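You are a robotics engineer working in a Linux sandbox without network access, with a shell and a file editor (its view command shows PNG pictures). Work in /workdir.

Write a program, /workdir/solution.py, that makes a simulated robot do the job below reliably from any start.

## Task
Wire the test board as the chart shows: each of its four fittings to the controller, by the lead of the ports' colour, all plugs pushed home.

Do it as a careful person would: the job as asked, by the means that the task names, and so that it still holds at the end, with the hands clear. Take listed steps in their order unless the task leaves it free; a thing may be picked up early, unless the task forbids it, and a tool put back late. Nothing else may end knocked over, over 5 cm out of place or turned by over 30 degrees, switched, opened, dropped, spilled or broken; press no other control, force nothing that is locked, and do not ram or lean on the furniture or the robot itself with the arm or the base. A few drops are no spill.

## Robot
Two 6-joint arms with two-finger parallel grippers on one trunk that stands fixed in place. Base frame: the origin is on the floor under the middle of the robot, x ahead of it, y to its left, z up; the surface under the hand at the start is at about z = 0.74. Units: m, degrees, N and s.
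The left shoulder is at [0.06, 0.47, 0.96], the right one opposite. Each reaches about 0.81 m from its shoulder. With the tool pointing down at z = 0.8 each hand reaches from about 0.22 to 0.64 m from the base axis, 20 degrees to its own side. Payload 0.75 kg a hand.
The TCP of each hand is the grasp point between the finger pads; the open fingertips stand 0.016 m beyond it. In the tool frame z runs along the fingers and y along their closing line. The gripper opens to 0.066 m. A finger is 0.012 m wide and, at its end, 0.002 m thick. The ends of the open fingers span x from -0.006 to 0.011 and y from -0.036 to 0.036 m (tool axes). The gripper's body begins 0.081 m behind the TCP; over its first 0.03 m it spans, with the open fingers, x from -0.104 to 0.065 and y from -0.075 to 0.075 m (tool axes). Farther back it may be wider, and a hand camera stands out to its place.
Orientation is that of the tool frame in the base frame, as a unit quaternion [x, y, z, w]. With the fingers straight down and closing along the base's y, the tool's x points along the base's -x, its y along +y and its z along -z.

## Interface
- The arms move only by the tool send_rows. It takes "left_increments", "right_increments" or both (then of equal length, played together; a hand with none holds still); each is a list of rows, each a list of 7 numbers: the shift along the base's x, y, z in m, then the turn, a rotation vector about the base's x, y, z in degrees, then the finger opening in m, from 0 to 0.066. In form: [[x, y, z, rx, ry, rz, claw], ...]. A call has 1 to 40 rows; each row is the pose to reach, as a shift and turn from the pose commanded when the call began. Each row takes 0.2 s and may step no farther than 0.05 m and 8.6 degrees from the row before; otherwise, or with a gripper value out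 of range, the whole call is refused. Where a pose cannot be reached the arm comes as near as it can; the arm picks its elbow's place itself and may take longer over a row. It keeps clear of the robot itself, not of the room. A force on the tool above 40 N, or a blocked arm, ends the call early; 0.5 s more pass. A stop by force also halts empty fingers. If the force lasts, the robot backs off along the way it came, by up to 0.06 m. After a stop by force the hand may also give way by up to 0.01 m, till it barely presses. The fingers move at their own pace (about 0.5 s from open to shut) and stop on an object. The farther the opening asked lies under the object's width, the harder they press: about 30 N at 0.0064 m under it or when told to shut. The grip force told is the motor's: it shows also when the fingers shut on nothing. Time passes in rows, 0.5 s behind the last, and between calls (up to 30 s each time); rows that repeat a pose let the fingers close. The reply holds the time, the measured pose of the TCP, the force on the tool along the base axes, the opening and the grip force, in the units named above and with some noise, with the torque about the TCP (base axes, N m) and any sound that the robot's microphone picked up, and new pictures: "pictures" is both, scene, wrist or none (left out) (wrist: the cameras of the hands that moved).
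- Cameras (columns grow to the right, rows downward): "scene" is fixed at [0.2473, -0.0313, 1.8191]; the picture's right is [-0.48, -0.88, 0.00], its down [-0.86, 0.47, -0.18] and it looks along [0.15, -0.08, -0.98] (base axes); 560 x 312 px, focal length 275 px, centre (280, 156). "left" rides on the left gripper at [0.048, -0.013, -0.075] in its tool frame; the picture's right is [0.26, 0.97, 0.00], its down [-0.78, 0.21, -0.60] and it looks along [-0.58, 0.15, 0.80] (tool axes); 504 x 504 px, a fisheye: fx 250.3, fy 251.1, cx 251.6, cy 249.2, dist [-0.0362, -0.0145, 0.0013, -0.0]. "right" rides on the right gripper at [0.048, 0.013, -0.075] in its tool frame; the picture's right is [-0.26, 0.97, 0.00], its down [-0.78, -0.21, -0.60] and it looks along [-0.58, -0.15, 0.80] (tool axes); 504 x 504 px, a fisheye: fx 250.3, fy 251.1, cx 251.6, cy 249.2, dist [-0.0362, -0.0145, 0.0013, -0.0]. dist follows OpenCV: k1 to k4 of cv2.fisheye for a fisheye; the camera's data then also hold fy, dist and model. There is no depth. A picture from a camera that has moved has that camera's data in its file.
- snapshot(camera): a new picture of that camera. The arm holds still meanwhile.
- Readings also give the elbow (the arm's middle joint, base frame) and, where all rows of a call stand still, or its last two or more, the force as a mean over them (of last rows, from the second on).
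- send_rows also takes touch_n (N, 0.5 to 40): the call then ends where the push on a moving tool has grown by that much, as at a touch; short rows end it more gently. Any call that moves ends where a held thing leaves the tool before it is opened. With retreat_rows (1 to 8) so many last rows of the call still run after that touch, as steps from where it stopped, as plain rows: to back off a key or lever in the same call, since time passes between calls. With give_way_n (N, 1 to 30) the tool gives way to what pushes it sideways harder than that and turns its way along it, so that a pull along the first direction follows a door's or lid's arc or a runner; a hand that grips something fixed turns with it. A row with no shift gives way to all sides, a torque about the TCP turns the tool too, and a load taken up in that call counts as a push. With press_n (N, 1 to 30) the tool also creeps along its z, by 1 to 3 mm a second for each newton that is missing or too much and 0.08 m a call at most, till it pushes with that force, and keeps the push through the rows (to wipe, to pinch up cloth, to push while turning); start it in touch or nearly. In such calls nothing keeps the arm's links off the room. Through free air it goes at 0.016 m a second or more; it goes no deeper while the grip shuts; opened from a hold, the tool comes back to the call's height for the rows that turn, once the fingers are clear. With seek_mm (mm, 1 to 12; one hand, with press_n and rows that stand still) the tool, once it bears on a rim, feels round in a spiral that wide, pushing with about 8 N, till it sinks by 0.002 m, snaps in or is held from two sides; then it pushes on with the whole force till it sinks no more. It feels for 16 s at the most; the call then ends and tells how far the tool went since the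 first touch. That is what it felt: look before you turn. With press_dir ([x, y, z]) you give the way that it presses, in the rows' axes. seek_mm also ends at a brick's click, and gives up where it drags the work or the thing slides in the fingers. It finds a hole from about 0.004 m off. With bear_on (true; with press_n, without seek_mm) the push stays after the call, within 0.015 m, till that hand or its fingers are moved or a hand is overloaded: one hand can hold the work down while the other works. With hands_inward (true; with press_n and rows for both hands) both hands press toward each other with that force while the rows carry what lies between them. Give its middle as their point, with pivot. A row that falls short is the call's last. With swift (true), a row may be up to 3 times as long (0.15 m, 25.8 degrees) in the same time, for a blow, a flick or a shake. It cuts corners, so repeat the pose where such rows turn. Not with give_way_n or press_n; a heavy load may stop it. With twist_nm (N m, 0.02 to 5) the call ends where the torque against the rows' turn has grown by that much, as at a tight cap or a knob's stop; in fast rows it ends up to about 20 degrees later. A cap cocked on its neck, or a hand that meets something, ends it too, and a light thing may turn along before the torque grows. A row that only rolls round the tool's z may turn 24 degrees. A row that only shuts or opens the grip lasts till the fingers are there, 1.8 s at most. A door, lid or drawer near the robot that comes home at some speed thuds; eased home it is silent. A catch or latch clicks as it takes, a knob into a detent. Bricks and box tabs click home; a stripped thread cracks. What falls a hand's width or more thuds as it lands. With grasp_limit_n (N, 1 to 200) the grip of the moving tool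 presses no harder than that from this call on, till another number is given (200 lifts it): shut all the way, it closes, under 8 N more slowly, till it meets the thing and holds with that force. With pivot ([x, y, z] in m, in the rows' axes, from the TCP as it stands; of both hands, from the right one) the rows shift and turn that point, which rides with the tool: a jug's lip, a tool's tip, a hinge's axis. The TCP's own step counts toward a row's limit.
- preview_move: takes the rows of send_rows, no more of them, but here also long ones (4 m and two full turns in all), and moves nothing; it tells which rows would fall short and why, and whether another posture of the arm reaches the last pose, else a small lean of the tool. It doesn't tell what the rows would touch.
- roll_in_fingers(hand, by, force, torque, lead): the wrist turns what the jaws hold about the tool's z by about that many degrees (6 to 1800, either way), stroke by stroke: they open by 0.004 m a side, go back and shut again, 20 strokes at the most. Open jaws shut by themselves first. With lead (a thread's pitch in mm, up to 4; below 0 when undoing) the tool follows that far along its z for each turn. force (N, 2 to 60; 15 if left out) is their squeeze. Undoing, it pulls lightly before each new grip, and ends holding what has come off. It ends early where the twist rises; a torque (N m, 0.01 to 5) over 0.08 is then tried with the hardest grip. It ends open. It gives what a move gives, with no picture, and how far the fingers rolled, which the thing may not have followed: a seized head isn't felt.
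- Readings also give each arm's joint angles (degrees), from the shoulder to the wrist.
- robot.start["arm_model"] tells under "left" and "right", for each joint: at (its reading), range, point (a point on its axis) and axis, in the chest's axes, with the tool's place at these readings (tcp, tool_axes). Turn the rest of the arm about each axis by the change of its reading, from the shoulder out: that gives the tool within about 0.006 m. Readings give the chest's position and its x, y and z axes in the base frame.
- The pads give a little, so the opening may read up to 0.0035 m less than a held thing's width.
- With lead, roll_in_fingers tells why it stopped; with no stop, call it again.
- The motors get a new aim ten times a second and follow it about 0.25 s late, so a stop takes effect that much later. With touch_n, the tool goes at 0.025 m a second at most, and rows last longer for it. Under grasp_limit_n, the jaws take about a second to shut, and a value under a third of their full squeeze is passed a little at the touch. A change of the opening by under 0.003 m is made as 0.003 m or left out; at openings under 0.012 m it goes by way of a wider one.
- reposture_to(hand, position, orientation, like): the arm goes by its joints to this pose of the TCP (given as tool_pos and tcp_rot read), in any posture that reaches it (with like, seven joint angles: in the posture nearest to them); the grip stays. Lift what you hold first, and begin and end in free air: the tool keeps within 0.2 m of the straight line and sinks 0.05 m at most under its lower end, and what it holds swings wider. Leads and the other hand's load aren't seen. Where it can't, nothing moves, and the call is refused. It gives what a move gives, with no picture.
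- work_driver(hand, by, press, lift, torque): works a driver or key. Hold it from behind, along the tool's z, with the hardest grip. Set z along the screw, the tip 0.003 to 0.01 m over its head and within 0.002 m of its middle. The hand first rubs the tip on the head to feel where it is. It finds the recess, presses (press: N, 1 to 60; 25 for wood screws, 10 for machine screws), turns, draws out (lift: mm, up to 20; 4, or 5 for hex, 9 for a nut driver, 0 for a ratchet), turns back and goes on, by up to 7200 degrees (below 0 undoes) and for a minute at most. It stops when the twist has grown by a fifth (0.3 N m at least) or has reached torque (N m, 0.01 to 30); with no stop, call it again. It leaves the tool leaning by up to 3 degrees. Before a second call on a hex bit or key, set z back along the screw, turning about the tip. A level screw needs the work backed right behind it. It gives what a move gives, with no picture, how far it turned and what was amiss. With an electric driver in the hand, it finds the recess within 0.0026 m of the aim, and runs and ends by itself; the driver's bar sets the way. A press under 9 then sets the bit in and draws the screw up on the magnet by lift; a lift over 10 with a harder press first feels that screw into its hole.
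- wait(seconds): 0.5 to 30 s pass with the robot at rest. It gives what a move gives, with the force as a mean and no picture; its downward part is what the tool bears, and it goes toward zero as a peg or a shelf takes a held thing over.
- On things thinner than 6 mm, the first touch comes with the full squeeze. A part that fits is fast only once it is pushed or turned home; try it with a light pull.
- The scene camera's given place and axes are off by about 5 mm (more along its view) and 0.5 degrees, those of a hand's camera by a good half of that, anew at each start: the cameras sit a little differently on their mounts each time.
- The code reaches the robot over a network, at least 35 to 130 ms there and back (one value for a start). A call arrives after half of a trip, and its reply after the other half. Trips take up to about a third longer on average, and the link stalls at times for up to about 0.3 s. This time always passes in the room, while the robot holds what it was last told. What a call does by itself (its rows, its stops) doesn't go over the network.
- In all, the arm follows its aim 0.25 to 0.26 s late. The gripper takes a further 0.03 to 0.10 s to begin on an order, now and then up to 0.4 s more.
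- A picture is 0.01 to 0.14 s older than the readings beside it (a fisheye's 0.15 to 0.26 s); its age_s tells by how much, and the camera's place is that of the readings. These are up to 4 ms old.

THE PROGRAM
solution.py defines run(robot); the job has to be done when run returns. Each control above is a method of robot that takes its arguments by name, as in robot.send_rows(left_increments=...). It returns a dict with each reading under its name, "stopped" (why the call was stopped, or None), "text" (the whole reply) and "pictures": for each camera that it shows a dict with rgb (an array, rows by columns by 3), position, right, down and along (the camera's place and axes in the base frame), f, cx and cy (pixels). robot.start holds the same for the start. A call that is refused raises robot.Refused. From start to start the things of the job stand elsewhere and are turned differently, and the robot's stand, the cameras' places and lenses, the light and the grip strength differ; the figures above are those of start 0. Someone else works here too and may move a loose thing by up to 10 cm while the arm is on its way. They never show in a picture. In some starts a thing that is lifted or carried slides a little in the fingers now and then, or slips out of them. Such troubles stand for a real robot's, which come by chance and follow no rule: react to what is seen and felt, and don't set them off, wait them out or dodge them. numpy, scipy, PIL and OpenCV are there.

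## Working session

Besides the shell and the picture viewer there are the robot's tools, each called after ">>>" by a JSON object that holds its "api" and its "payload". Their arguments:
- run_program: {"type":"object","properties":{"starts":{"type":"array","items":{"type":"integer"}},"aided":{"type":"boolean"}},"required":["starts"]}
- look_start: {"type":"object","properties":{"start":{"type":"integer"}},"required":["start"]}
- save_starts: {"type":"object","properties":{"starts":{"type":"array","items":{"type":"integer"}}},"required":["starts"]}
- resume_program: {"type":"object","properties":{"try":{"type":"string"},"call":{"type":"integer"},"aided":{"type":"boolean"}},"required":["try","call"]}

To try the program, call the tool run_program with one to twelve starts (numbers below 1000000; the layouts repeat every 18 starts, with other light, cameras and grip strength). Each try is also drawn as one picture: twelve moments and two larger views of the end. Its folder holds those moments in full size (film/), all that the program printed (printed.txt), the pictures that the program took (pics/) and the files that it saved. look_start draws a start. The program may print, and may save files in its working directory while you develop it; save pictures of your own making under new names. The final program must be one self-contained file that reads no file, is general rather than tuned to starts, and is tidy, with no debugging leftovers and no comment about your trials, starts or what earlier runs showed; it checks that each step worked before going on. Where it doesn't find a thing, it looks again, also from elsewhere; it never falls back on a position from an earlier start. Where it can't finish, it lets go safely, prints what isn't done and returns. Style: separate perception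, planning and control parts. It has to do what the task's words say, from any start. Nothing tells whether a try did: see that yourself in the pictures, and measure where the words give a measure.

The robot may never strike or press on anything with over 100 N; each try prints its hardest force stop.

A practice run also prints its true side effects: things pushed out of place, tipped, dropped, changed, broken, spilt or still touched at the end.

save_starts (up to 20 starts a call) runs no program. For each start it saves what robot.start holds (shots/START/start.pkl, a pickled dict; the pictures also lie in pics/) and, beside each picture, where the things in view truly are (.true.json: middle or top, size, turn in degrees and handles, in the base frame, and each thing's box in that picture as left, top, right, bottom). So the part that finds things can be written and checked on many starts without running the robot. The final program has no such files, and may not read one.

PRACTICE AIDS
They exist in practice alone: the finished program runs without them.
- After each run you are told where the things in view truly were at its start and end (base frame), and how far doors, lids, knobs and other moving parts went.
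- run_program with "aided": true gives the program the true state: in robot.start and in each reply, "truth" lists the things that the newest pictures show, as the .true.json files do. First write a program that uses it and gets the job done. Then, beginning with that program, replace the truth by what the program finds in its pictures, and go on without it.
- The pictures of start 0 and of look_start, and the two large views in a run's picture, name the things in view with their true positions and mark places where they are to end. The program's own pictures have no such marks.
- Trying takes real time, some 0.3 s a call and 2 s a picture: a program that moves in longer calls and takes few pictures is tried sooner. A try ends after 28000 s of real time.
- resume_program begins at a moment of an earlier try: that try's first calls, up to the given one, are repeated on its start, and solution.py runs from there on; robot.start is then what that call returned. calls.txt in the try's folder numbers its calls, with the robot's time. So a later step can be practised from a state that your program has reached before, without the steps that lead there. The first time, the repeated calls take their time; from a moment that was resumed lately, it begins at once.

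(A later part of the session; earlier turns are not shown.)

```bash
cd /workdir; cat src/a_head.py src/a_kin.py src/e_arm.py src/z_dev.py
```

```text
"""Wires the test board: each lead joins the two ports of its colour.

The hand cameras find the ports and the plugs; the ports' rings also serve to measure the errors of the arms.
One plug at a time is then taken, measured in the fingers, lined up with its port and pushed until it snaps in.
Plugs are moved aside first where cords would cover them or wind round each other. At the end all are inspected.

The parts, in order: geometry, perception, planning, control, and the job that ties them together.
Lengths are in metres and angles in degrees.
"""
import contextlib
import functools
import itertools

import cv2
import numpy as np
from scipy import ndimage, sparse
from scipy.sparse import csgraph
from scipy.spatial.transform import Rotation

COLOURS = ("yellow", "red", "green", "blue")
SIDES = ("left", "right")

# Sizes of the parts. A plug's frame lies in the middle of its coloured body, x toward the pin.
TABLE_Z = 0.74
PORT_Z = TABLE_Z + 0.039
RING_RADIUS = 0.01035
BODY_HALF = np.array([0.015, 0.007, 0.0072])
BODY_ROUND = 0.0034
SLEEVE = np.array([[-0.016, 0.005], [-0.019, 0.0045], [-0.022, 0.004], [-0.025, 0.0032], [-0.029, 0.0022]])  # x, radius
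PIN_TIP = 0.0245
PIN_LENGTH = 0.009
CORD_LENGTH, CORD_RADIUS = 0.39, 0.0022
FITTINGS_TOP = TABLE_Z + 0.125
LYING_Z = TABLE_Z + 0.007

UP = np.array([0.0, 0.0, 1.0])
TOOL_DOWN = np.diag([-1.0, 1.0, -1.0])


# ---------------------------------------------------------------- geometry

def unit(v):
    v = np.asarray(v, float)
    return v / np.maximum(np.linalg.norm(v, axis=-1, keepdims=True), 1e-12)


def turn(vector):
    """Rotation matrix of a rotation vector in degrees."""
    v = np.radians(np.asarray(vector, float))
    angle = np.sqrt(v @ v)
    if angle < 1e-12:
        return np.eye(3)
    x, y, z = v / angle
    cross = np.array([[0, -z, y], [z, 0, -x], [-y, x, 0]])
    return np.eye(3) + np.sin(angle) * cross + (1 - np.cos(angle)) * cross @ cross


def turn_of(matrix):
    """Rotation vector, in degrees, of a rotation matrix."""
    return Rotation.from_matrix(matrix).as_rotvec(degrees=True)


def frame(heading, pitch=0.0, roll=0.0):
    """Axes turned by heading, rolled about their x, and with that x then raised by pitch."""
    return turn([0, 0, heading]) @ turn([roll, 0, 0]) @ turn([0, -pitch, 0])


def heading_of(direction):
    return np.degrees(np.arctan2(direction[1], direction[0]))


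def wrap(angle):
    return (angle + 180) % 360 - 180


def orthonormal(matrix):
    u, _, vt = np.linalg.svd(np.asarray(matrix, float))
    return u @ vt


def length_of(line):
    return np.linalg.norm(np.diff(line, axis=-2), axis=-1).sum(-1)


def crossings(one, other):
    """Where two lines of points cross, seen from above: the places along each, counted in points, and the signs."""

    def cross(u, v):
        return u[..., 0] * v[..., 1] - u[..., 1] * v[..., 0]

    steps, other_steps, apart = np.diff(one, axis=0)[:, None], np.diff(other, axis=0), other[:-1] - one[:-1, None]
    area = cross(steps, other_steps) + 1e-15
    t, u = cross(apart, other_steps) / area, cross(apart, steps) / area
    i, j = np.nonzero((t >= 0) & (t < 1) & (u >= 0) & (u < 1))
    return i + t[i, j], j + u[i, j], np.sign(area[i, j]).astype(int)


class Pose:
    """A place p and axes R (as columns)."""

    def __init__(self, p, R):
        self.p, self.R = np.array(p, float), np.array(R, float)

    def __matmul__(self, other):
        return Pose(self.p + self.R @ other.p, self.R @ other.R)

    def inverse(self):
        return Pose(-self.p @ self.R, self.R.T)

    def place(self, points):
        return self.p + np.asarray(points, float) @ self.R.T

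    def shifted(self, shift):
        return Pose(self.p + shift, self.R)


class Kinematics:
    """One arm's chain of six joints; angles in degrees."""

    def __init__(self, start, side):
        model = start["arm_model"][side]
        chest = Pose(start["chest position"], np.array(start["chest axes"]).T)
        self.used = [i for i, axis in enumerate(model["axis"]) if any(axis)]
        self.zero = np.array(model["at"])[self.used]
        self.low, self.high = np.array(model["range"])[self.used].T
        self.points = chest.place(np.array(model["point"])[self.used])
        self.axes = unit(np.array(model["axis"])[self.used] @ chest.R.T)
        self.tool = chest @ Pose(model["tcp"], orthonormal(np.array(model["tool_axes"]).T))

    def forward(self, joints):
        """The tool's pose, and how it shifts (m) and turns (rad) per radian of each joint."""
        p, R = np.zeros(3), np.eye(3)
        axes, points = np.empty((6, 3)), np.empty((6, 3))
        for i, angle in enumerate(joints - self.zero):
            axes[i], points[i] = R @ self.axes[i], p + R @ self.points[i]
            R = R @ turn(self.axes[i] * angle)
            p = points[i] - R @ self.points[i]
        tool = Pose(p, R) @ self.tool
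        return tool, np.vstack([np.cross(axes, tool.p - points).T, axes.T])

    def inverse(self, goal, joints):
        """The angles for the goal, searched from the given ones, and whether they reach it."""
        for _ in range(25):
            tool, slope = self.forward(joints)
            error = np.r_[goal.p - tool.p, np.radians(turn_of(goal.R @ tool.R.T))]
            if np.abs(error).max() < 1e-5:
                return joints, True
            step = np.linalg.solve(slope.T @ slope + 1e-6 * np.eye(6), slope.T @ error)
            joints = np.clip(joints + np.degrees(step) * min(1, 0.4 / np.abs(step).max()), self.low, self.high)
        return joints, False

# ---------------------------------------------------------------- control

class Setback(Exception):
    """A step did not work; the job goes on from a fresh look."""


class Arm:
    """Moves one hand to true poses, making up for the friction and the give of its joints."""

    FRICTION = np.array([0.3, 0.72, 0.5, 0.17, 0.15, 0.2])  # degrees by which a moving joint trails its command
    STIFFNESS = np.array([75, 210, 225, 50, 80, 30])  # N m per radian

    def __init__(self, robot, side):
        self.robot, self.side = robot, side
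        self.sign = 1 if side == "left" else -1
        self.model = ArmModel(robot.start, side)
        self.lag = np.zeros(6)  # by how much the commanded joints lead the read ones
        self.popped = False  # whether a plug was heard coming out
        self._read(robot.start)
        self.opening = min(self.width, 0.066)

    def _read(self, reply):
        joints = np.array(reply[f"{self.side}_joint angles"])[self.model.chain.used]
        tool, slope = self.model.chain.forward(joints)
        shift = np.radians(slope[:3])
        rounding = np.linalg.solve(shift @ shift.T + 1e-5 * np.eye(3), reply[f"{self.side}_tool_pos"] - tool.p)
        self.joints = joints + shift.T @ rounding
        self.width = reply[f"{self.side}_width"]
        self.heard = str(reply.get("heard") or "")
        self.stopped = reply["stopped"]
        self.popped = self.popped or "pop" in self.heard

    @property
    def tool(self):
        return self.model.tool(self.joints)

    def _call(self, control, **arguments):
        try:
            self._read(control(**arguments))
        except self.robot.Refused as refusal:
            raise Setback(f"the {self.side} hand was refused a move: {refusal}") from None

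    def _command(self, last, path=(), holds=1):
        """Commands the poses of the path and then the joints given, in rows that are short enough."""
        command = self.model.chain.forward(self.joints + self.lag)[0]
        rows = [np.zeros(6)]
        for pose in [*path, self.model.chain.forward(last)[0]]:
            row = np.r_[pose.p - command.p, turn_of(pose.R @ command.R.T)]
            step = row - rows[-1]
            parts = int(max(np.linalg.norm(step[:3]) / 0.04, np.linalg.norm(step[3:]) / 7.5)) + 1
            rows += list(np.linspace(rows[-1], row, parts + 1)[1:])
        rows = [[*map(float, row), float(self.opening)] for row in rows[1:] + rows[-1:] * holds]
        self._call(self.robot.send_rows, **{f"{self.side}_increments": rows})
        self.lag = np.zeros(6) if self.stopped else last - self.joints

    def _target(self, goal):
        joints, reached = self.model.joints_for(goal)
        if not reached:
            raise Setback(f"the {self.side} hand does not reach {goal.p.round(3)}")
        return joints

    def move(self, goal, step=0.03, touching=False):
        """Goes straight to a pose; touching tells that the hand may meet something on the way."""
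        chain, target, before = self.model.chain, self._target(goal), self.joints
        way = np.clip((target - before) / 0.06, -1, 1)
        lag = self.FRICTION * way + 0.5 * (1 - np.abs(way)) * np.clip(self.lag, -self.FRICTION, self.FRICTION)
        first, last = before + lag, target + lag
        coarse = [chain.forward(joints)[0] for joints in np.linspace(first, last, 9)]
        fastest = 8 * max(np.linalg.norm(turn_of(b.R @ a.R.T)) for a, b in zip(coarse, coarse[1:]))
        count = int(np.clip(np.ceil(max(np.linalg.norm(coarse[-1].p - coarse[0].p) / step, fastest / 6)), 2, 36))
        path = [Pose(place, chain.forward(joints)[0].R) for place, joints
                in zip(np.linspace(coarse[0].p, coarse[-1].p, count + 1), np.linspace(first, last, count + 1))]
        self._command(last, path[1:-1])
        if self.stopped:
            raise Setback(f"the {self.side} hand was stopped: {self.stopped}")
        if np.abs(self.lag).max() > 20:
            self.reposture(goal)
        elif not touching:
            moved = self.joints - before
            self.lag = np.where(np.abs(moved) > 0.2, 0.3 * self.lag + 0.7 * self.FRICTION * np.sign(moved), self.lag)
            self.lag = np.clip(self.lag, -1.2 * self.FRICTION, 1.2 * self.FRICTION)

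    def settle(self, goal, tolerance, **options):
        """Goes to a pose in free air and corrects until the readings agree."""
        for _ in range(3):
            self.move(goal, **options)
            miss = np.linalg.norm(self.tool.p - goal.p)
            note("settle", miss, _)
            if miss > 0.011:
                raise Setback(f"something is in the way of the {self.side} hand")
            if miss < tolerance:
                break

    def reposture(self, goal):
        """Goes to a pose in free air by the joints, which brings a flipped wrist back to the usual posture."""
        target = self._target(goal)
        read = self.model.chain.forward(target)[0]
        like = np.zeros(7)
        like[self.model.chain.used] = target
        self._call(self.robot.reposture_to, hand=self.side, position=read.p.tolist(),
                   orientation=Rotation.from_matrix(read.R).as_quat().tolist(), like=like.tolist())
        self.lag = np.clip(target - self.joints, -self.FRICTION, self.FRICTION)

    def lean(self, goal, point, axis, force):
        """Aims at a pose, with the joints leading by what it takes to push along the axis at that point."""
        target = self._target(goal)
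        slope = self.model.chain.forward(target + self.model.error[:6])[1]
        way = np.clip(np.linalg.solve(slope, np.r_[axis, 0, 0, 0]) / 0.3, -1, 1)
        torque = slope.T @ np.r_[axis, np.cross(point - goal.p, axis)] * force
        last = target + self.FRICTION * way + np.degrees(torque / self.STIFFNESS)
        self._command(last, [self.model.chain.forward((self.joints + self.lag + last) / 2)[0]])

    def relax(self):
        """Takes the command back to where the hand stands, so that it no longer pushes."""
        path = [self.model.chain.forward(self.joints + share * self.lag)[0] for share in (0.6, 0.3)]
        self._command(self.joints, path)

    def fingers(self, opening):
        self.opening = opening
        self._command(self.joints + self.lag, holds=3)

    def look(self):
        picture = self.robot.snapshot(camera=self.side)["pictures"][self.side]
        return View(picture, self.model.camera(self.joints, self.model.error))



import pickle as _pk
np.set_printoptions(precision=3, suppress=True, linewidth=200)
_LOG = []; _ST = {}
def note(tag, *a, arm=None, colour=None, plug=None, view=None, hole=None, prior=None, job=None):
    extra = ''
    rec = dict(tag=tag, a=a, n=_ST['n'])
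    if plug is not None:
        rec.update(side=arm.side, colour=colour, plug=(plug.p, plug.R), tool=(arm.tool.p, arm.tool.R), truth=_ST.get('truth'), joints=arm.joints)
        T = [t for t in _ST.get('truth') or [] if t['name'] == colour + ' plug']
        if T:
            t = min(T, key=lambda t: np.linalg.norm(plug.p - t['centre']))
            extra = 'true %s yaw %s tilt %s est-true %s' % (t['centre'], t['yaw'] + 90, t['tilt'], ((plug.p - t['centre']) * 1000).round(1))
    if view is not None: rec.update(cam=(view.pose.p, view.pose.R), pic=_ST['pic'])
    if prior is not None: rec.update(prior=(prior.p, prior.R))
    if job is not None: rec.update(loose={c: [(p.p, p.R) for p in v] for c, v in job.loose.items()}, ports=[(p.colour, p.centre, p.plugged, p.failures) for p in job.board.ports], heading=job.board.heading, errors={s: m.error for s, m in job.models.items()}, relays=dict(job.relays))
    if hole is not None: rec.update(hole=hole)
    _LOG.append(rec)
    _ST['out'].write(' '.join(['%d' % _ST['n'], tag] + [str(round(x, 4) if isinstance(x, float) else x) for x in a] + [extra]) + '\n'); _ST['out'].flush()
class _Spy:
    def __init__(s, robot): s.r = robot; s.start = robot.start; s.Refused = robot.Refused
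    def __getattr__(s, name):
        def call(**kw):
            r = getattr(s.r, name)(**kw); _ST['n'] += 1
            if r.get('truth'): _ST['truth'] = r['truth']
            for p in r.get('pictures', {}).values(): _ST['pic'] = p
            _ST['calls'].append((name, kw, {k: v for k, v in r.items() if k not in ('pictures', 'text') and (k != 'truth' or name == 'snapshot')}))
            if 'pop' in str(r.get('heard')) or 'thud' in str(r.get('heard')): note('HEARD', r.get('heard'))
            return r
        return call
_run = run
def run(robot):
    _ST.update(n=0, out=open('notes.txt', 'w'), calls=[])
    _pk.dump(dict(robot.start), open('start.pkl', 'wb'))
    try:
        _run(_Spy(robot))
        T = [t for t in robot.snapshot(camera='scene').get('truth') or [] if t['name'].endswith('plug')]
        if T:
            m = np.median([t['centre'] for t in T], axis=0)
            note('END', len(T), ' '.join('%s%d,%d' % (t['name'][0], round((t['centre'][0] - m[0]) * 1000), round((t['centre'][2] - 0.779) * 1000)) for t in T if abs(t['centre'][0] - m[0]) > 0.0006 or abs(t['centre'][2] - 0.779) > 0.0016))
    finally: _pk.dump((_LOG, _ST['calls']), open('log.pkl', 'wb'))
```

```bash
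cd /workdir; cat src/b_see.py
```

```text
# ---------------------------------------------------------------- perception: pictures

HUE = {"red": (1, 12), "yellow": (48, 9), "green": (143, 22), "blue": (221, 14)}  # middle, half width
LEAST_SATURATION = {"red": 0.32, "yellow": 0.4, "green": 0.2, "blue": 0.3}
CHROMA = {"red": (1, -0.5, -0.5), "yellow": (0.5, 0.5, -1), "green": (-1, 1, 0), "blue": (-1, 0, 1)}


def white_balanced(rgb):
    """The picture without its colour cast; most of what it shows is grey."""
    pixels = rgb[::4, ::4].reshape(-1, 3).astype(np.float32)
    pixels = np.vstack([pixels[(pixels.min(1) > 50) & (pixels.max(1) < 245)], np.ones((1, 3), np.float32)])
    return rgb / np.clip(np.median(pixels / pixels.mean(1, keepdims=True), axis=0), 0.85, 1.15)


class View:
    """A fisheye picture together with the best known pose of its camera."""

    def __init__(self, picture, pose):
        self.pose = pose
        self.rgb = white_balanced(picture["rgb"])
        self.focal = np.array([picture["f"], picture["fy"]])
        self.centre = np.array([picture["cx"], picture["cy"]])
        self.dist = np.array(picture["dist"])
        self.last = np.array(self.rgb.shape[1::-1]) - 1
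        self.hsv = cv2.cvtColor(cv2.GaussianBlur(self.rgb, (0, 0), 0.8) / 255, cv2.COLOR_RGB2HSV)
        self.value = np.ascontiguousarray(self.hsv[..., 2])
        self.masks = {c: self._mask(c) for c in COLOURS}
        self.tints = self.rgb - self.rgb.mean(-1, keepdims=True)
        self.chroma = {c: cv2.GaussianBlur(self.rgb @ np.float32(CHROMA[c]), (0, 0), 0.6) for c in COLOURS}

    def _mask(self, colour):
        hue, saturation, value = np.moveaxis(self.hsv, -1, 0)
        middle, width = HUE[colour]
        mask = (np.abs(wrap(hue - middle)) < width) & (saturation > LEAST_SATURATION[colour])
        return (mask & (saturation * value > 0.05)).astype(np.uint8)

    def tint(self, points):
        """How the colour seen at the points differs from grey."""
        pixels = self.project(points)
        return np.stack([self.sample(self.tints[..., k], pixels) for k in range(3)], -1)

    def pure_tint(self, colour):
        """The usual tint of things of a colour in this picture."""
        return np.median(self.tints[self.masks[colour] > 0], axis=0) if self.masks[colour].any() else np.ones(3)

    def other_colours(self, colour):
        return np.max([mask for other, mask in self.masks.items() if other != colour], axis=0)

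    def _stretch(self, angle):
        return 1 + np.polyval(np.r_[self.dist[::-1], 0], angle ** 2)

    def project(self, points):
        local = (np.asarray(points) - self.pose.p) @ self.pose.R
        radius = np.maximum(np.hypot(local[..., 0], local[..., 1]), 1e-12)
        angle = np.minimum(np.arctan2(radius, local[..., 2]), 1.6)
        return local[..., :2] * (angle * self._stretch(angle) / radius)[..., None] * self.focal + self.centre

    def rays(self, pixels):
        flat = (np.asarray(pixels, float) - self.centre) / self.focal
        radius = np.maximum(np.linalg.norm(flat, axis=-1), 1e-12)
        angle = radius
        for _ in range(8):
            angle = radius / self._stretch(angle)
        local = np.concatenate([flat * (np.sin(angle) / radius)[..., None], np.cos(angle)[..., None]], -1)
        return local @ self.pose.R.T

    def at_height(self, pixels, z):
        """Where the pixels' rays come down to the height z."""
        rays = self.rays(pixels)
        return self.pose.p + rays * ((z - self.pose.p[2]) / np.minimum(rays[..., 2], -1e-3))[..., None]

    def pixel_size(self, points):
        return np.linalg.norm(points - self.pose.p, axis=-1) / self.focal[0]

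    def shows(self, points):
        pixels = self.project(points)
        return np.linalg.norm(pixels - self.centre, axis=-1) < self.centre.min()

    @staticmethod
    def sample(image, pixels):
        return ndimage.map_coordinates(image, [pixels[..., 1], pixels[..., 0]], order=1, output=float)

    def edges(self, colour, inner, outer, reach):
        """Finds where the colour ends near an outline, given as points on it and just outside it.

        Returns the rays through the edge points, and which of them are clear edges.
        """
        pixels = self.project(inner)
        normals = unit(self.project(outer) - pixels)
        steps = np.arange(-reach - 3, reach + 3.01, 0.5)
        profile = self.sample(self.chroma[colour], pixels[:, None] + steps[:, None] * normals[:, None])
        fall = profile[:, 4:-8] - profile[:, 8:-4]
        best = np.argmax(fall * (1 - 0.3 * (steps[6:-6] / reach) ** 2), axis=1)
        window = np.take_along_axis(profile, best[:, None] + np.arange(13), axis=1)
        high, low = window[:, :3].mean(1), window[:, -3:].mean(1)
        share = np.clip((window - low[:, None]) / np.maximum(high - low, 1e-3)[:, None], -0.1, 1.1)
        offset = steps[best] + 0.25 * (share[:, 1:] + share[:, :-1]).sum(1)
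        found = pixels + offset[:, None] * normals
        hue = self.hsv[..., 0][tuple(np.clip(np.round(found - 2 * normals).astype(int), 0, self.last).T[::-1])]
        coloured = np.abs(wrap(hue - HUE[colour][0])) < 1.3 * HUE[colour][1]
        return self.rays(found), coloured & (high > 7) & (low < 0.5 * high)


def jacobian(function, x, steps):
    """The function's value, and its change for a whole step in each variable."""
    value = function(x)
    return value, np.array([function(x + 1e-4 * step) - value for step in np.diag(steps)]).T * 1e4


def robust_fit(misfit, start, spread, scales=(3, 1.5, 0.7, 0.5)):
    """Least squares that keeps near the start and, by ever finer scales, ignores outliers among the misfits."""
    spread = np.broadcast_to(spread, len(start))
    x = np.zeros(len(start))
    for scale in scales:
        error, slope = jacobian(misfit, start + x * spread, spread)
        step = np.zeros_like(x)
        for _ in range(3):
            weighted = slope.T / (scale ** 2 + (error + slope @ step) ** 2)
            step = -np.linalg.solve(weighted @ slope + np.eye(len(x)), weighted @ error + x)
        x += step
    return start + x * spread


# ---------------------------------------------------------------- perception: ports

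BLOOM = 0.3  # pixels by which a colour spreads onto black
CIRCLE = np.array([[0, np.cos(a), np.sin(a)] for a in np.radians(np.arange(0, 360, 5))])


def fit_ring(view, colour, centre, heading, spread=0.02, rim=CIRCLE):
    """Fits a port's ring to the picture. Returns its centre and the share of its rim that agrees."""
    axes = frame(heading)
    spokes = rim @ axes.T
    share = 0.0
    for reach in (4, 2, 2):
        rays, clear = view.edges(colour, centre + RING_RADIUS * spokes, centre + 1.05 * RING_RADIUS * spokes, reach)
        if clear.sum() < 15:
            return centre, 0.0
        rays = rays[clear]

        def misfit(x):
            hits = view.pose.p + rays * (((x - view.pose.p) @ axes[:, 0]) / (rays @ axes[:, 0]))[:, None]
            return (np.linalg.norm(hits - x, axis=1) - RING_RADIUS) / view.pixel_size(x) - BLOOM

        centre = robust_fit(misfit, centre, spread, (reach / 2, 0.7, 0.5))
        share = np.sum(np.abs(misfit(centre)) < 0.8) / len(rim)
    return centre, share


def find_rings(view, heading):
    """All the free ports that the picture shows whole, as (colour, centre)."""
    found = []
    spokes = CIRCLE @ frame(heading).T
    for colour in COLOURS:
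        count, labels, stats, _ = cv2.connectedComponentsWithStats(view.masks[colour])
        for label in range(1, count):
            if stats[label, cv2.CC_STAT_AREA] < 40:
                continue
            rays = view.rays(np.argwhere(labels == label)[:, ::-1])
            middle = unit(rays.mean(0))
            longest = np.sqrt(np.linalg.eigvalsh(np.cov(rays.T))[-1])
            centre = view.pose.p + middle * 0.56 * RING_RADIUS / longest
            if abs(centre[2] - PORT_Z) > 0.07 or middle @ frame(heading)[:, 0] < 0.45:
                continue
            centre, share = fit_ring(view, colour, centre, heading)
            if share < 0.85:
                continue
            hole, band, face = (view.project(centre + r * spokes) for r in (0.001, 0.0075, 0.0145))
            chroma = view.chroma[colour]
            strength = np.median(view.sample(chroma, band))
            hollow = view.sample(chroma, hole).mean() < 0.7 * strength
            on_black = np.median(view.sample(view.value, face)) < 0.7 * np.median(view.sample(view.value, band))
            if hollow and on_black and np.percentile(view.sample(chroma, face), 80) < 0.35 * strength:
                found.append((colour, centre))
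    return found


# ---------------------------------------------------------------- perception: plugs

SIGHT = 0.33  # how far from the camera plugs are looked for
FADE = 0.25  # pixels by which a plug's colour ends inside its outline
NOSE_UP = 1.4  # degrees by which shading makes a held plug look raised at its nose
CORNERS = np.array(list(itertools.product((-1.0, 1.0), repeat=3)))
BOX_EDGES = np.array([(i, j) for i in range(8) for j in range(i) if np.sum(CORNERS[i] != CORNERS[j]) == 1])
AXIS_CROSS = np.cross(np.eye(3)[:, None], np.eye(3)).reshape(3, 9)


def body_clearance(eye, rays, plug):
    """How far each ray passes outside the plug's body, a rounded box (below zero: through it)."""
    half = BODY_HALF - BODY_ROUND
    rays, centre = rays @ plug.R, (plug.p - eye) @ plug.R
    sides = unit((rays @ AXIS_CROSS).reshape(-1, 3, 3))
    depth = (np.abs(sides @ centre) - np.abs(sides) @ half).max(1)
    corners = centre + CORNERS * half
    across = corners - (rays @ corners.T)[..., None] * rays[:, None]
    begin = across[:, BOX_EDGES[:, 0]]
    along = across[:, BOX_EDGES[:, 1]] - begin
    t = np.clip(-(begin * along).sum(-1) / np.maximum((along * along).sum(-1), 1e-14), 0, 1)
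    gap = np.linalg.norm(begin + t[..., None] * along, axis=-1).min(1)
    return np.where(depth < 0, depth, gap) - BODY_ROUND


def body_outline(eye, plug, count=80):
    """Points round the body's outline as seen from the eye, but for the sleeve, and the outward directions."""
    distance = np.linalg.norm(plug.p - eye)
    sight = (plug.p - eye) / distance
    first = unit(np.cross(sight, [0.3, 0.9, 0.1]))
    plane = np.array([first, np.cross(sight, first)])
    balls = plug.place(CORNERS * (BODY_HALF - BODY_ROUND))[:, None] + BODY_ROUND * CIRCLE[::3, 1:] @ plane
    balls = balls.reshape(-1, 3) - eye
    flat = (balls @ plane.T) * (distance / (balls @ sight))[:, None]
    hull = flat[cv2.convexHull(np.float32(flat * 1000), returnPoints=False)[:, 0]]
    hull = np.vstack([hull, hull[:1]])
    run = np.r_[0, np.cumsum(np.linalg.norm(np.diff(hull, axis=0), axis=1))]
    stops = np.linspace(0, run[-1], count, endpoint=False)
    points = np.c_[np.interp(stops, run, hull[:, 0]), np.interp(stops, run, hull[:, 1])]
    tangent = unit(np.roll(points, -1, 0) - np.roll(points, 1, 0))
    outward = np.c_[tangent[:, 1], -tangent[:, 0]]
    outward *= np.sign(np.sum(outward * points))
    points = plug.p + points @ plane
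    rays = unit(points - eye)
    sleeve = plug.place(SLEEVE[:, :1] * [1, 0, 0]) - eye
    gaps = np.linalg.norm(sleeve - (rays @ sleeve.T)[..., None] * rays[:, None], axis=-1) - SLEEVE[:, 1]
    bare = gaps.min(1) > 0.0007
    return points[bare], outward[bare] @ plane


def fit_plug(views, colour, pose_of, start, spread, reaches):
    """Fits the body of a plug whose pose is pose_of(x). Returns x and the share of its outlines that agrees."""
    x, spread, share = np.array(start, float), np.array(spread, float), 0.0
    for reach in reaches:
        outlines = [body_outline(view.pose.p, pose_of(x)) for view in views]
        edges = [view.edges(colour, points, points + 0.0005 * outward, reach)
                 for view, (points, outward) in zip(views, outlines)]
        if any(clear.sum() < 15 for _, clear in edges):
            return x, 0.0

        def misfit(guess):
            plug = pose_of(guess)
            return np.concatenate([body_clearance(view.pose.p, rays[clear], plug) / view.pixel_size(plug.p) + FADE
                                   for view, (rays, clear) in zip(views, edges)])

        x = robust_fit(misfit, x, spread, (reach / 2, 0.7, 0.5))
        share = np.sum(np.abs(misfit(x)) < 0.9) / sum(len(points) for points, _ in outlines)
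    return x, share


def lying_pose(x):
    return Pose(x[:3], frame(x[3]))


def tail_score(view, colour, plug, shifts=np.zeros(3)):
    """How much the picture looks like a black sleeve and then a cord behind the (shifted) body, up to 2."""

    def sample(image, points):
        return view.sample(image, view.project(shifts[..., None, :] + plug.place(points)))

    sleeve = [sample(view.value, [[-x - d, y, z] for d in (0, 0.002) for y in (-0.001, 0.001)]).mean(-1)
              for x, z in ((0.02, 0.001), (0.018, 0.004))]
    beside = sample(view.value, [[x, y, -0.007] for x in (-0.035, 0.035) for y in (-0.016, 0.016)])
    cord = [sample(view.masks[colour], [[-x, y, -0.002] for y in np.arange(-0.006, 0.0061, 0.0015)]).max(-1)
            for x in (0.031, 0.035, 0.039)]
    return 1 - np.min(sleeve, axis=0) / np.maximum(beside.max(-1), 0.05) + np.mean(cord, axis=0)


def likeness(view, colour, mask, plug, shifts):
    """How much the picture looks like the plug at each shift: colour up to its outline, and a tail behind it."""
    points, outward = body_outline(view.pose.p, plug, 32)
    inside, outside = (view.sample(mask, view.project(shifts[:, None] + points + d * outward)).mean(1)
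                       for d in (-0.002, 0.002))
    return inside - 0.6 * outside + 0.25 * tail_score(view, colour, plug, shifts) + 0.05 * plug.R[0, 0]


def plug_cores(view, mask, allowed):
    """Groups of allowed places on the table where a mask is as thick as a plug's body."""
    thickness = cv2.distanceTransform(mask, cv2.DIST_L2, 5)
    pixels = np.argwhere(thickness > 2)[:, ::-1]
    places = view.at_height(pixels, LYING_Z)
    sizes = view.pixel_size(places)
    thick = (thickness[pixels[:, 1], pixels[:, 0]] * sizes > 0.0042) & (sizes < SIGHT / view.focal[0]) & allowed(places)
    cores = np.zeros_like(mask)
    cores[pixels[thick, 1], pixels[thick, 0]] = 1
    count, labels = cv2.connectedComponents(cores)
    groups = [labels[pixels[:, 1], pixels[:, 0]] == label for label in range(1, count)]
    return [np.unique(np.round(places[group] / 0.003), axis=0) * [0.003, 0.003, 0] + LYING_Z * UP
            for group in groups if 1e-5 < np.sum(sizes[group] ** 2) < 1.3e-3]


def find_plugs(view, colour, allowed):
    """The poses of the plugs of a colour that lie on the allowed places, also side by side or under a cord."""
    gaps = cv2.morphologyEx(view.masks[colour], cv2.MORPH_CLOSE, np.ones((13, 13)))
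    mask = view.masks[colour] | gaps & cv2.dilate(view.other_colours(colour), np.ones((5, 5)))
    found = []
    for places in plug_cores(view, mask, allowed):
        for _ in range(2):
            for plug in found:
                places = places[np.any(np.abs(plug.inverse().place(places)) > [0.025, 0.011, 1], axis=1)]
            if not len(places):
                break
            middle, headings = places.mean(0), np.arange(-180, 180, 12.0)
            scores = np.array([likeness(view, colour, mask, Pose(middle, frame(h)), places - middle) for h in headings])
            heading, place = np.unravel_index(np.argmax(scores), scores.shape)
            if scores.max() < 0.8:
                break
            x, share = fit_plug([view], colour, lying_pose, [*places[place], headings[heading]],
                                [0.008, 0.008, 0.008, 12], (5, 3, 2, 2))
            plug = lying_pose(x)
            doubt = 0.004 + 12 * view.pixel_size(plug.p)
            whole = view.shows(plug.place(CORNERS * BODY_HALF)).all()
            if share < 0.4 or not whole or not -2 * doubt < x[2] - LYING_Z < 0.05 or tail_score(view, colour, plug) < 1:
                break
            if x[2] < LYING_Z + doubt:
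                plug = Pose(view.at_height(view.project(plug.p), LYING_Z), plug.R)
            if all(np.linalg.norm(plug.p - other.p) > 0.01 for other in found):
                found.append(plug)
    return found


def nudged(plug, x):
    """The plug shifted by x[:3] and turned by x[3:], along its own axes."""
    return plug @ Pose(x[:3], turn(x[3:]))


def track_plug(views, colour, expected, spread):
    """Fits a plug near an expected pose; spread tells how far it may be off along and about its own axes."""
    x, share = fit_plug(views, colour, lambda x: nudged(expected, x), np.zeros(6), spread, (8, 5, 3, 2, 2))
    return nudged(expected, x), share


def track_propped(views, colour, expected):
    """Fits a plug that may be tilted and rolled, so that its size in one picture does not tell how far away it is."""
    rays = [unit(track_plug([view], colour, expected, [0.005] * 3 + [1, 5, 5])[0].p - view.pose.p) for view in views]
    across = [np.eye(3) - np.outer(ray, ray) for ray in rays]
    centre = np.linalg.lstsq(sum(across), sum(a @ view.pose.p for a, view in zip(across, views)), rcond=None)[0]
    starts = [Pose(centre, frame(heading_of(expected.R[:, 0]), 0, roll)) for roll in (0, -22, 22, 45)]
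    return max((track_plug(views, colour, start, [0.003] * 3 + [6, 6, 5]) for start in starts), key=lambda fit: fit[1])


def track_held(view, colour, expected):
    """Fits a plug between the shut fingers, where it may have slid or pivoted."""
    plug, _ = track_plug([view], colour, expected, [0.003, 0.0015, 0.003, 0.05, 8, 0.05])
    pivot = turn_of(expected.R.T @ plug.R)[1] + NOSE_UP
    if abs(pivot) > 3.5:
        expected = Pose(plug.p, expected.R @ turn([0, pivot, 0]))
    return track_plug([view], colour, expected, [0.0015, 0.0015, 0.0015, 0.05, 0.05, 0.05])


def plug_standout(view, colour, seat):
    """How far a plug stands out of its port, from the ring's top to where its sleeve begins. None: no plug is seen."""
    face = seat.place([PIN_TIP - PIN_LENGTH, 0, 0])
    heading = heading_of(seat.R[:, 0])
    centre, share = fit_ring(view, colour, face, heading, [0.0004, 0.003, 0.003], CIRCLE[CIRCLE[:, 2] > -0.1])
    seat = Pose(seat.p + (centre - face) * (share > 0.5), frame(heading))
    body = view.project(seat.place([[x, y, 0.007] for x in np.linspace(-0.012, 0, 7) for y in (-0.003, 0, 0.003)]))
    if view.sample(view.masks[colour], body).mean() < 0.5:
        return None
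    out = np.arange(-0.005, 0.011, 0.0001)
    strip = seat.place([[[SLEEVE[0, 0] - d, y, SLEEVE[0, 1]] for y in (-0.001, 0, 0.001)] for d in out])
    profile = view.sample(view.chroma[colour], view.project(strip)).mean(1)
    return out[np.argmin(ndimage.gaussian_filter1d(profile, 5, order=1))]



# ---------------------------------------------------------------- perception: cords

CELL = 0.002  # of the grid on which a cord is followed


def cheapest_way(costs, first, last):
    """The cells along the way through a grid that has the least sum of costs."""
    index = np.arange(costs.size).reshape(costs.shape)
    pairs = [(index[:, :-1], index[:, 1:], 1), (index[:-1], index[1:], 1),
             (index[:-1, :-1], index[1:, 1:], 1.41), (index[:-1, 1:], index[1:, :-1], 1.41)]
    begins, ends, lengths = (np.concatenate([np.broadcast_to(pair[k], pair[0].shape).ravel() for pair in pairs])
                             for k in range(3))
    graph = sparse.csr_matrix((lengths * (costs.flat[begins] + costs.flat[ends]), (begins, ends)), (costs.size,) * 2)
    before = csgraph.dijkstra(graph, directed=False, indices=index[tuple(last)], return_predecessors=True)[1]
    way = [index[tuple(first)]]
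    while before[way[-1]] >= 0:
        way.append(before[way[-1]])
    return np.column_stack(np.unravel_index(way, costs.shape))


def trace_lead(view, colour, ends):
    """Points along a lead from one plug to the other, as if it lay flat on the table. None: it is not seen."""
    noses, tails = (view.at_height(view.project([end.place([x, 0, 0]) for end in ends]), LYING_Z) for x in (0, -0.03))
    corner = tails.min(0) - [0.24, 0.2, 0]
    size = ((tails.max(0) + [0.1, 0.2, 0] - corner) / CELL).astype(int)[:2]
    grid = corner + CELL * np.dstack([*np.indices(size), np.zeros(size)])
    tints, pure = view.tint(grid), view.pure_tint(colour)
    own = np.clip(tints @ pure / (pure @ pure), 0, 1) * (unit(tints) @ unit(pure) > 0.8)
    hidden = ndimage.maximum_filter(view.sample(view.other_colours(colour), view.project(grid)), 3)
    costs = np.where(view.shows(grid), 1 / (own ** 2 + 0.05 * hidden + 0.004), 8)
    cells = tuple(cheapest_way(costs, *np.round((tails - corner) / CELL).astype(int)[:, :2]).T)
    if np.sum(own[cells] > 0.2) * CELL < 0.5 * CORD_LENGTH:
        return None
    cord = ndimage.gaussian_filter1d(grid[cells], 2, axis=0, mode="nearest")
    return np.vstack([noses[0], cord[::3], noses[1]])


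def first_on_top(view, colours, cords):
    """For each crossing of two traced cords, whether the first one lies over the second."""
    steps = crossings(*cords)[0][:, None] + [-0.15, 0, 0.15]
    points = np.dstack([np.interp(steps, np.arange(len(values)), values) for values in cords[0].T])
    seen = view.tint(points).mean(1)
    shares = seen @ np.linalg.pinv([view.pure_tint(colour) for colour in colours])
    return shares[:, 0] > shares[:, 1]


def trace_cord(view, colour, plug):
    """Holds along the cord behind a lying plug: poses as of a plug on the table there, with x toward the real one."""
    across = np.arange(-0.005, 0.0051, 0.0005)
    places, heading, lost = [plug.place([-0.022, 0, 0]), plug.place([-0.028, 0, 0])], heading_of(plug.R[:, 0]), 0
    holds = []
    while len(holds) < 14 and lost < 3:
        ahead = Pose(places[-1], frame(heading)) @ Pose([-0.006, 0, 0], np.eye(3))
        seen = view.sample(view.masks[colour], view.project(ahead.place([[0, y, -0.003] for y in across])))
        lost = 0 if seen.sum() > 3 and view.shows(ahead.p) else lost + 1
        places.append(ahead.p if lost else ahead.place([0, seen @ across / seen.sum(), 0]))
        heading = heading_of(places[-3] - places[-1])
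        if not lost:
            holds.append(Pose([*places[-1][:2], LYING_Z], frame(heading)))
    return holds


def clutter(view, colour, hold, own, reach):
    """The share of the fingers' room at a hold, out to reach on either side, that other cords and plugs take.

    own is the half width of what is to be gripped.
    """
    room = np.array([[x, y, 0] for x in np.linspace(-0.013, 0.007, 11) for y in np.linspace(-reach, reach, 21)])
    pixels = view.project(hold.place(room))
    beside = view.sample(view.masks[colour], pixels) * (np.abs(room[:, 1]) > own + 0.004)
    return np.maximum(view.sample(view.other_colours(colour), pixels), beside).mean()


def cord_over(view, colour, plug):
    """Whether another lead's cord lies across a plug's body in the picture."""
    pixels = view.project(plug.place([[x, y, 0.004] for x in np.linspace(-0.012, 0.012, 13)
                                      for y in np.linspace(-0.004, 0.004, 5)]))
    return view.sample(view.other_colours(colour), pixels).mean() > 0.1
```

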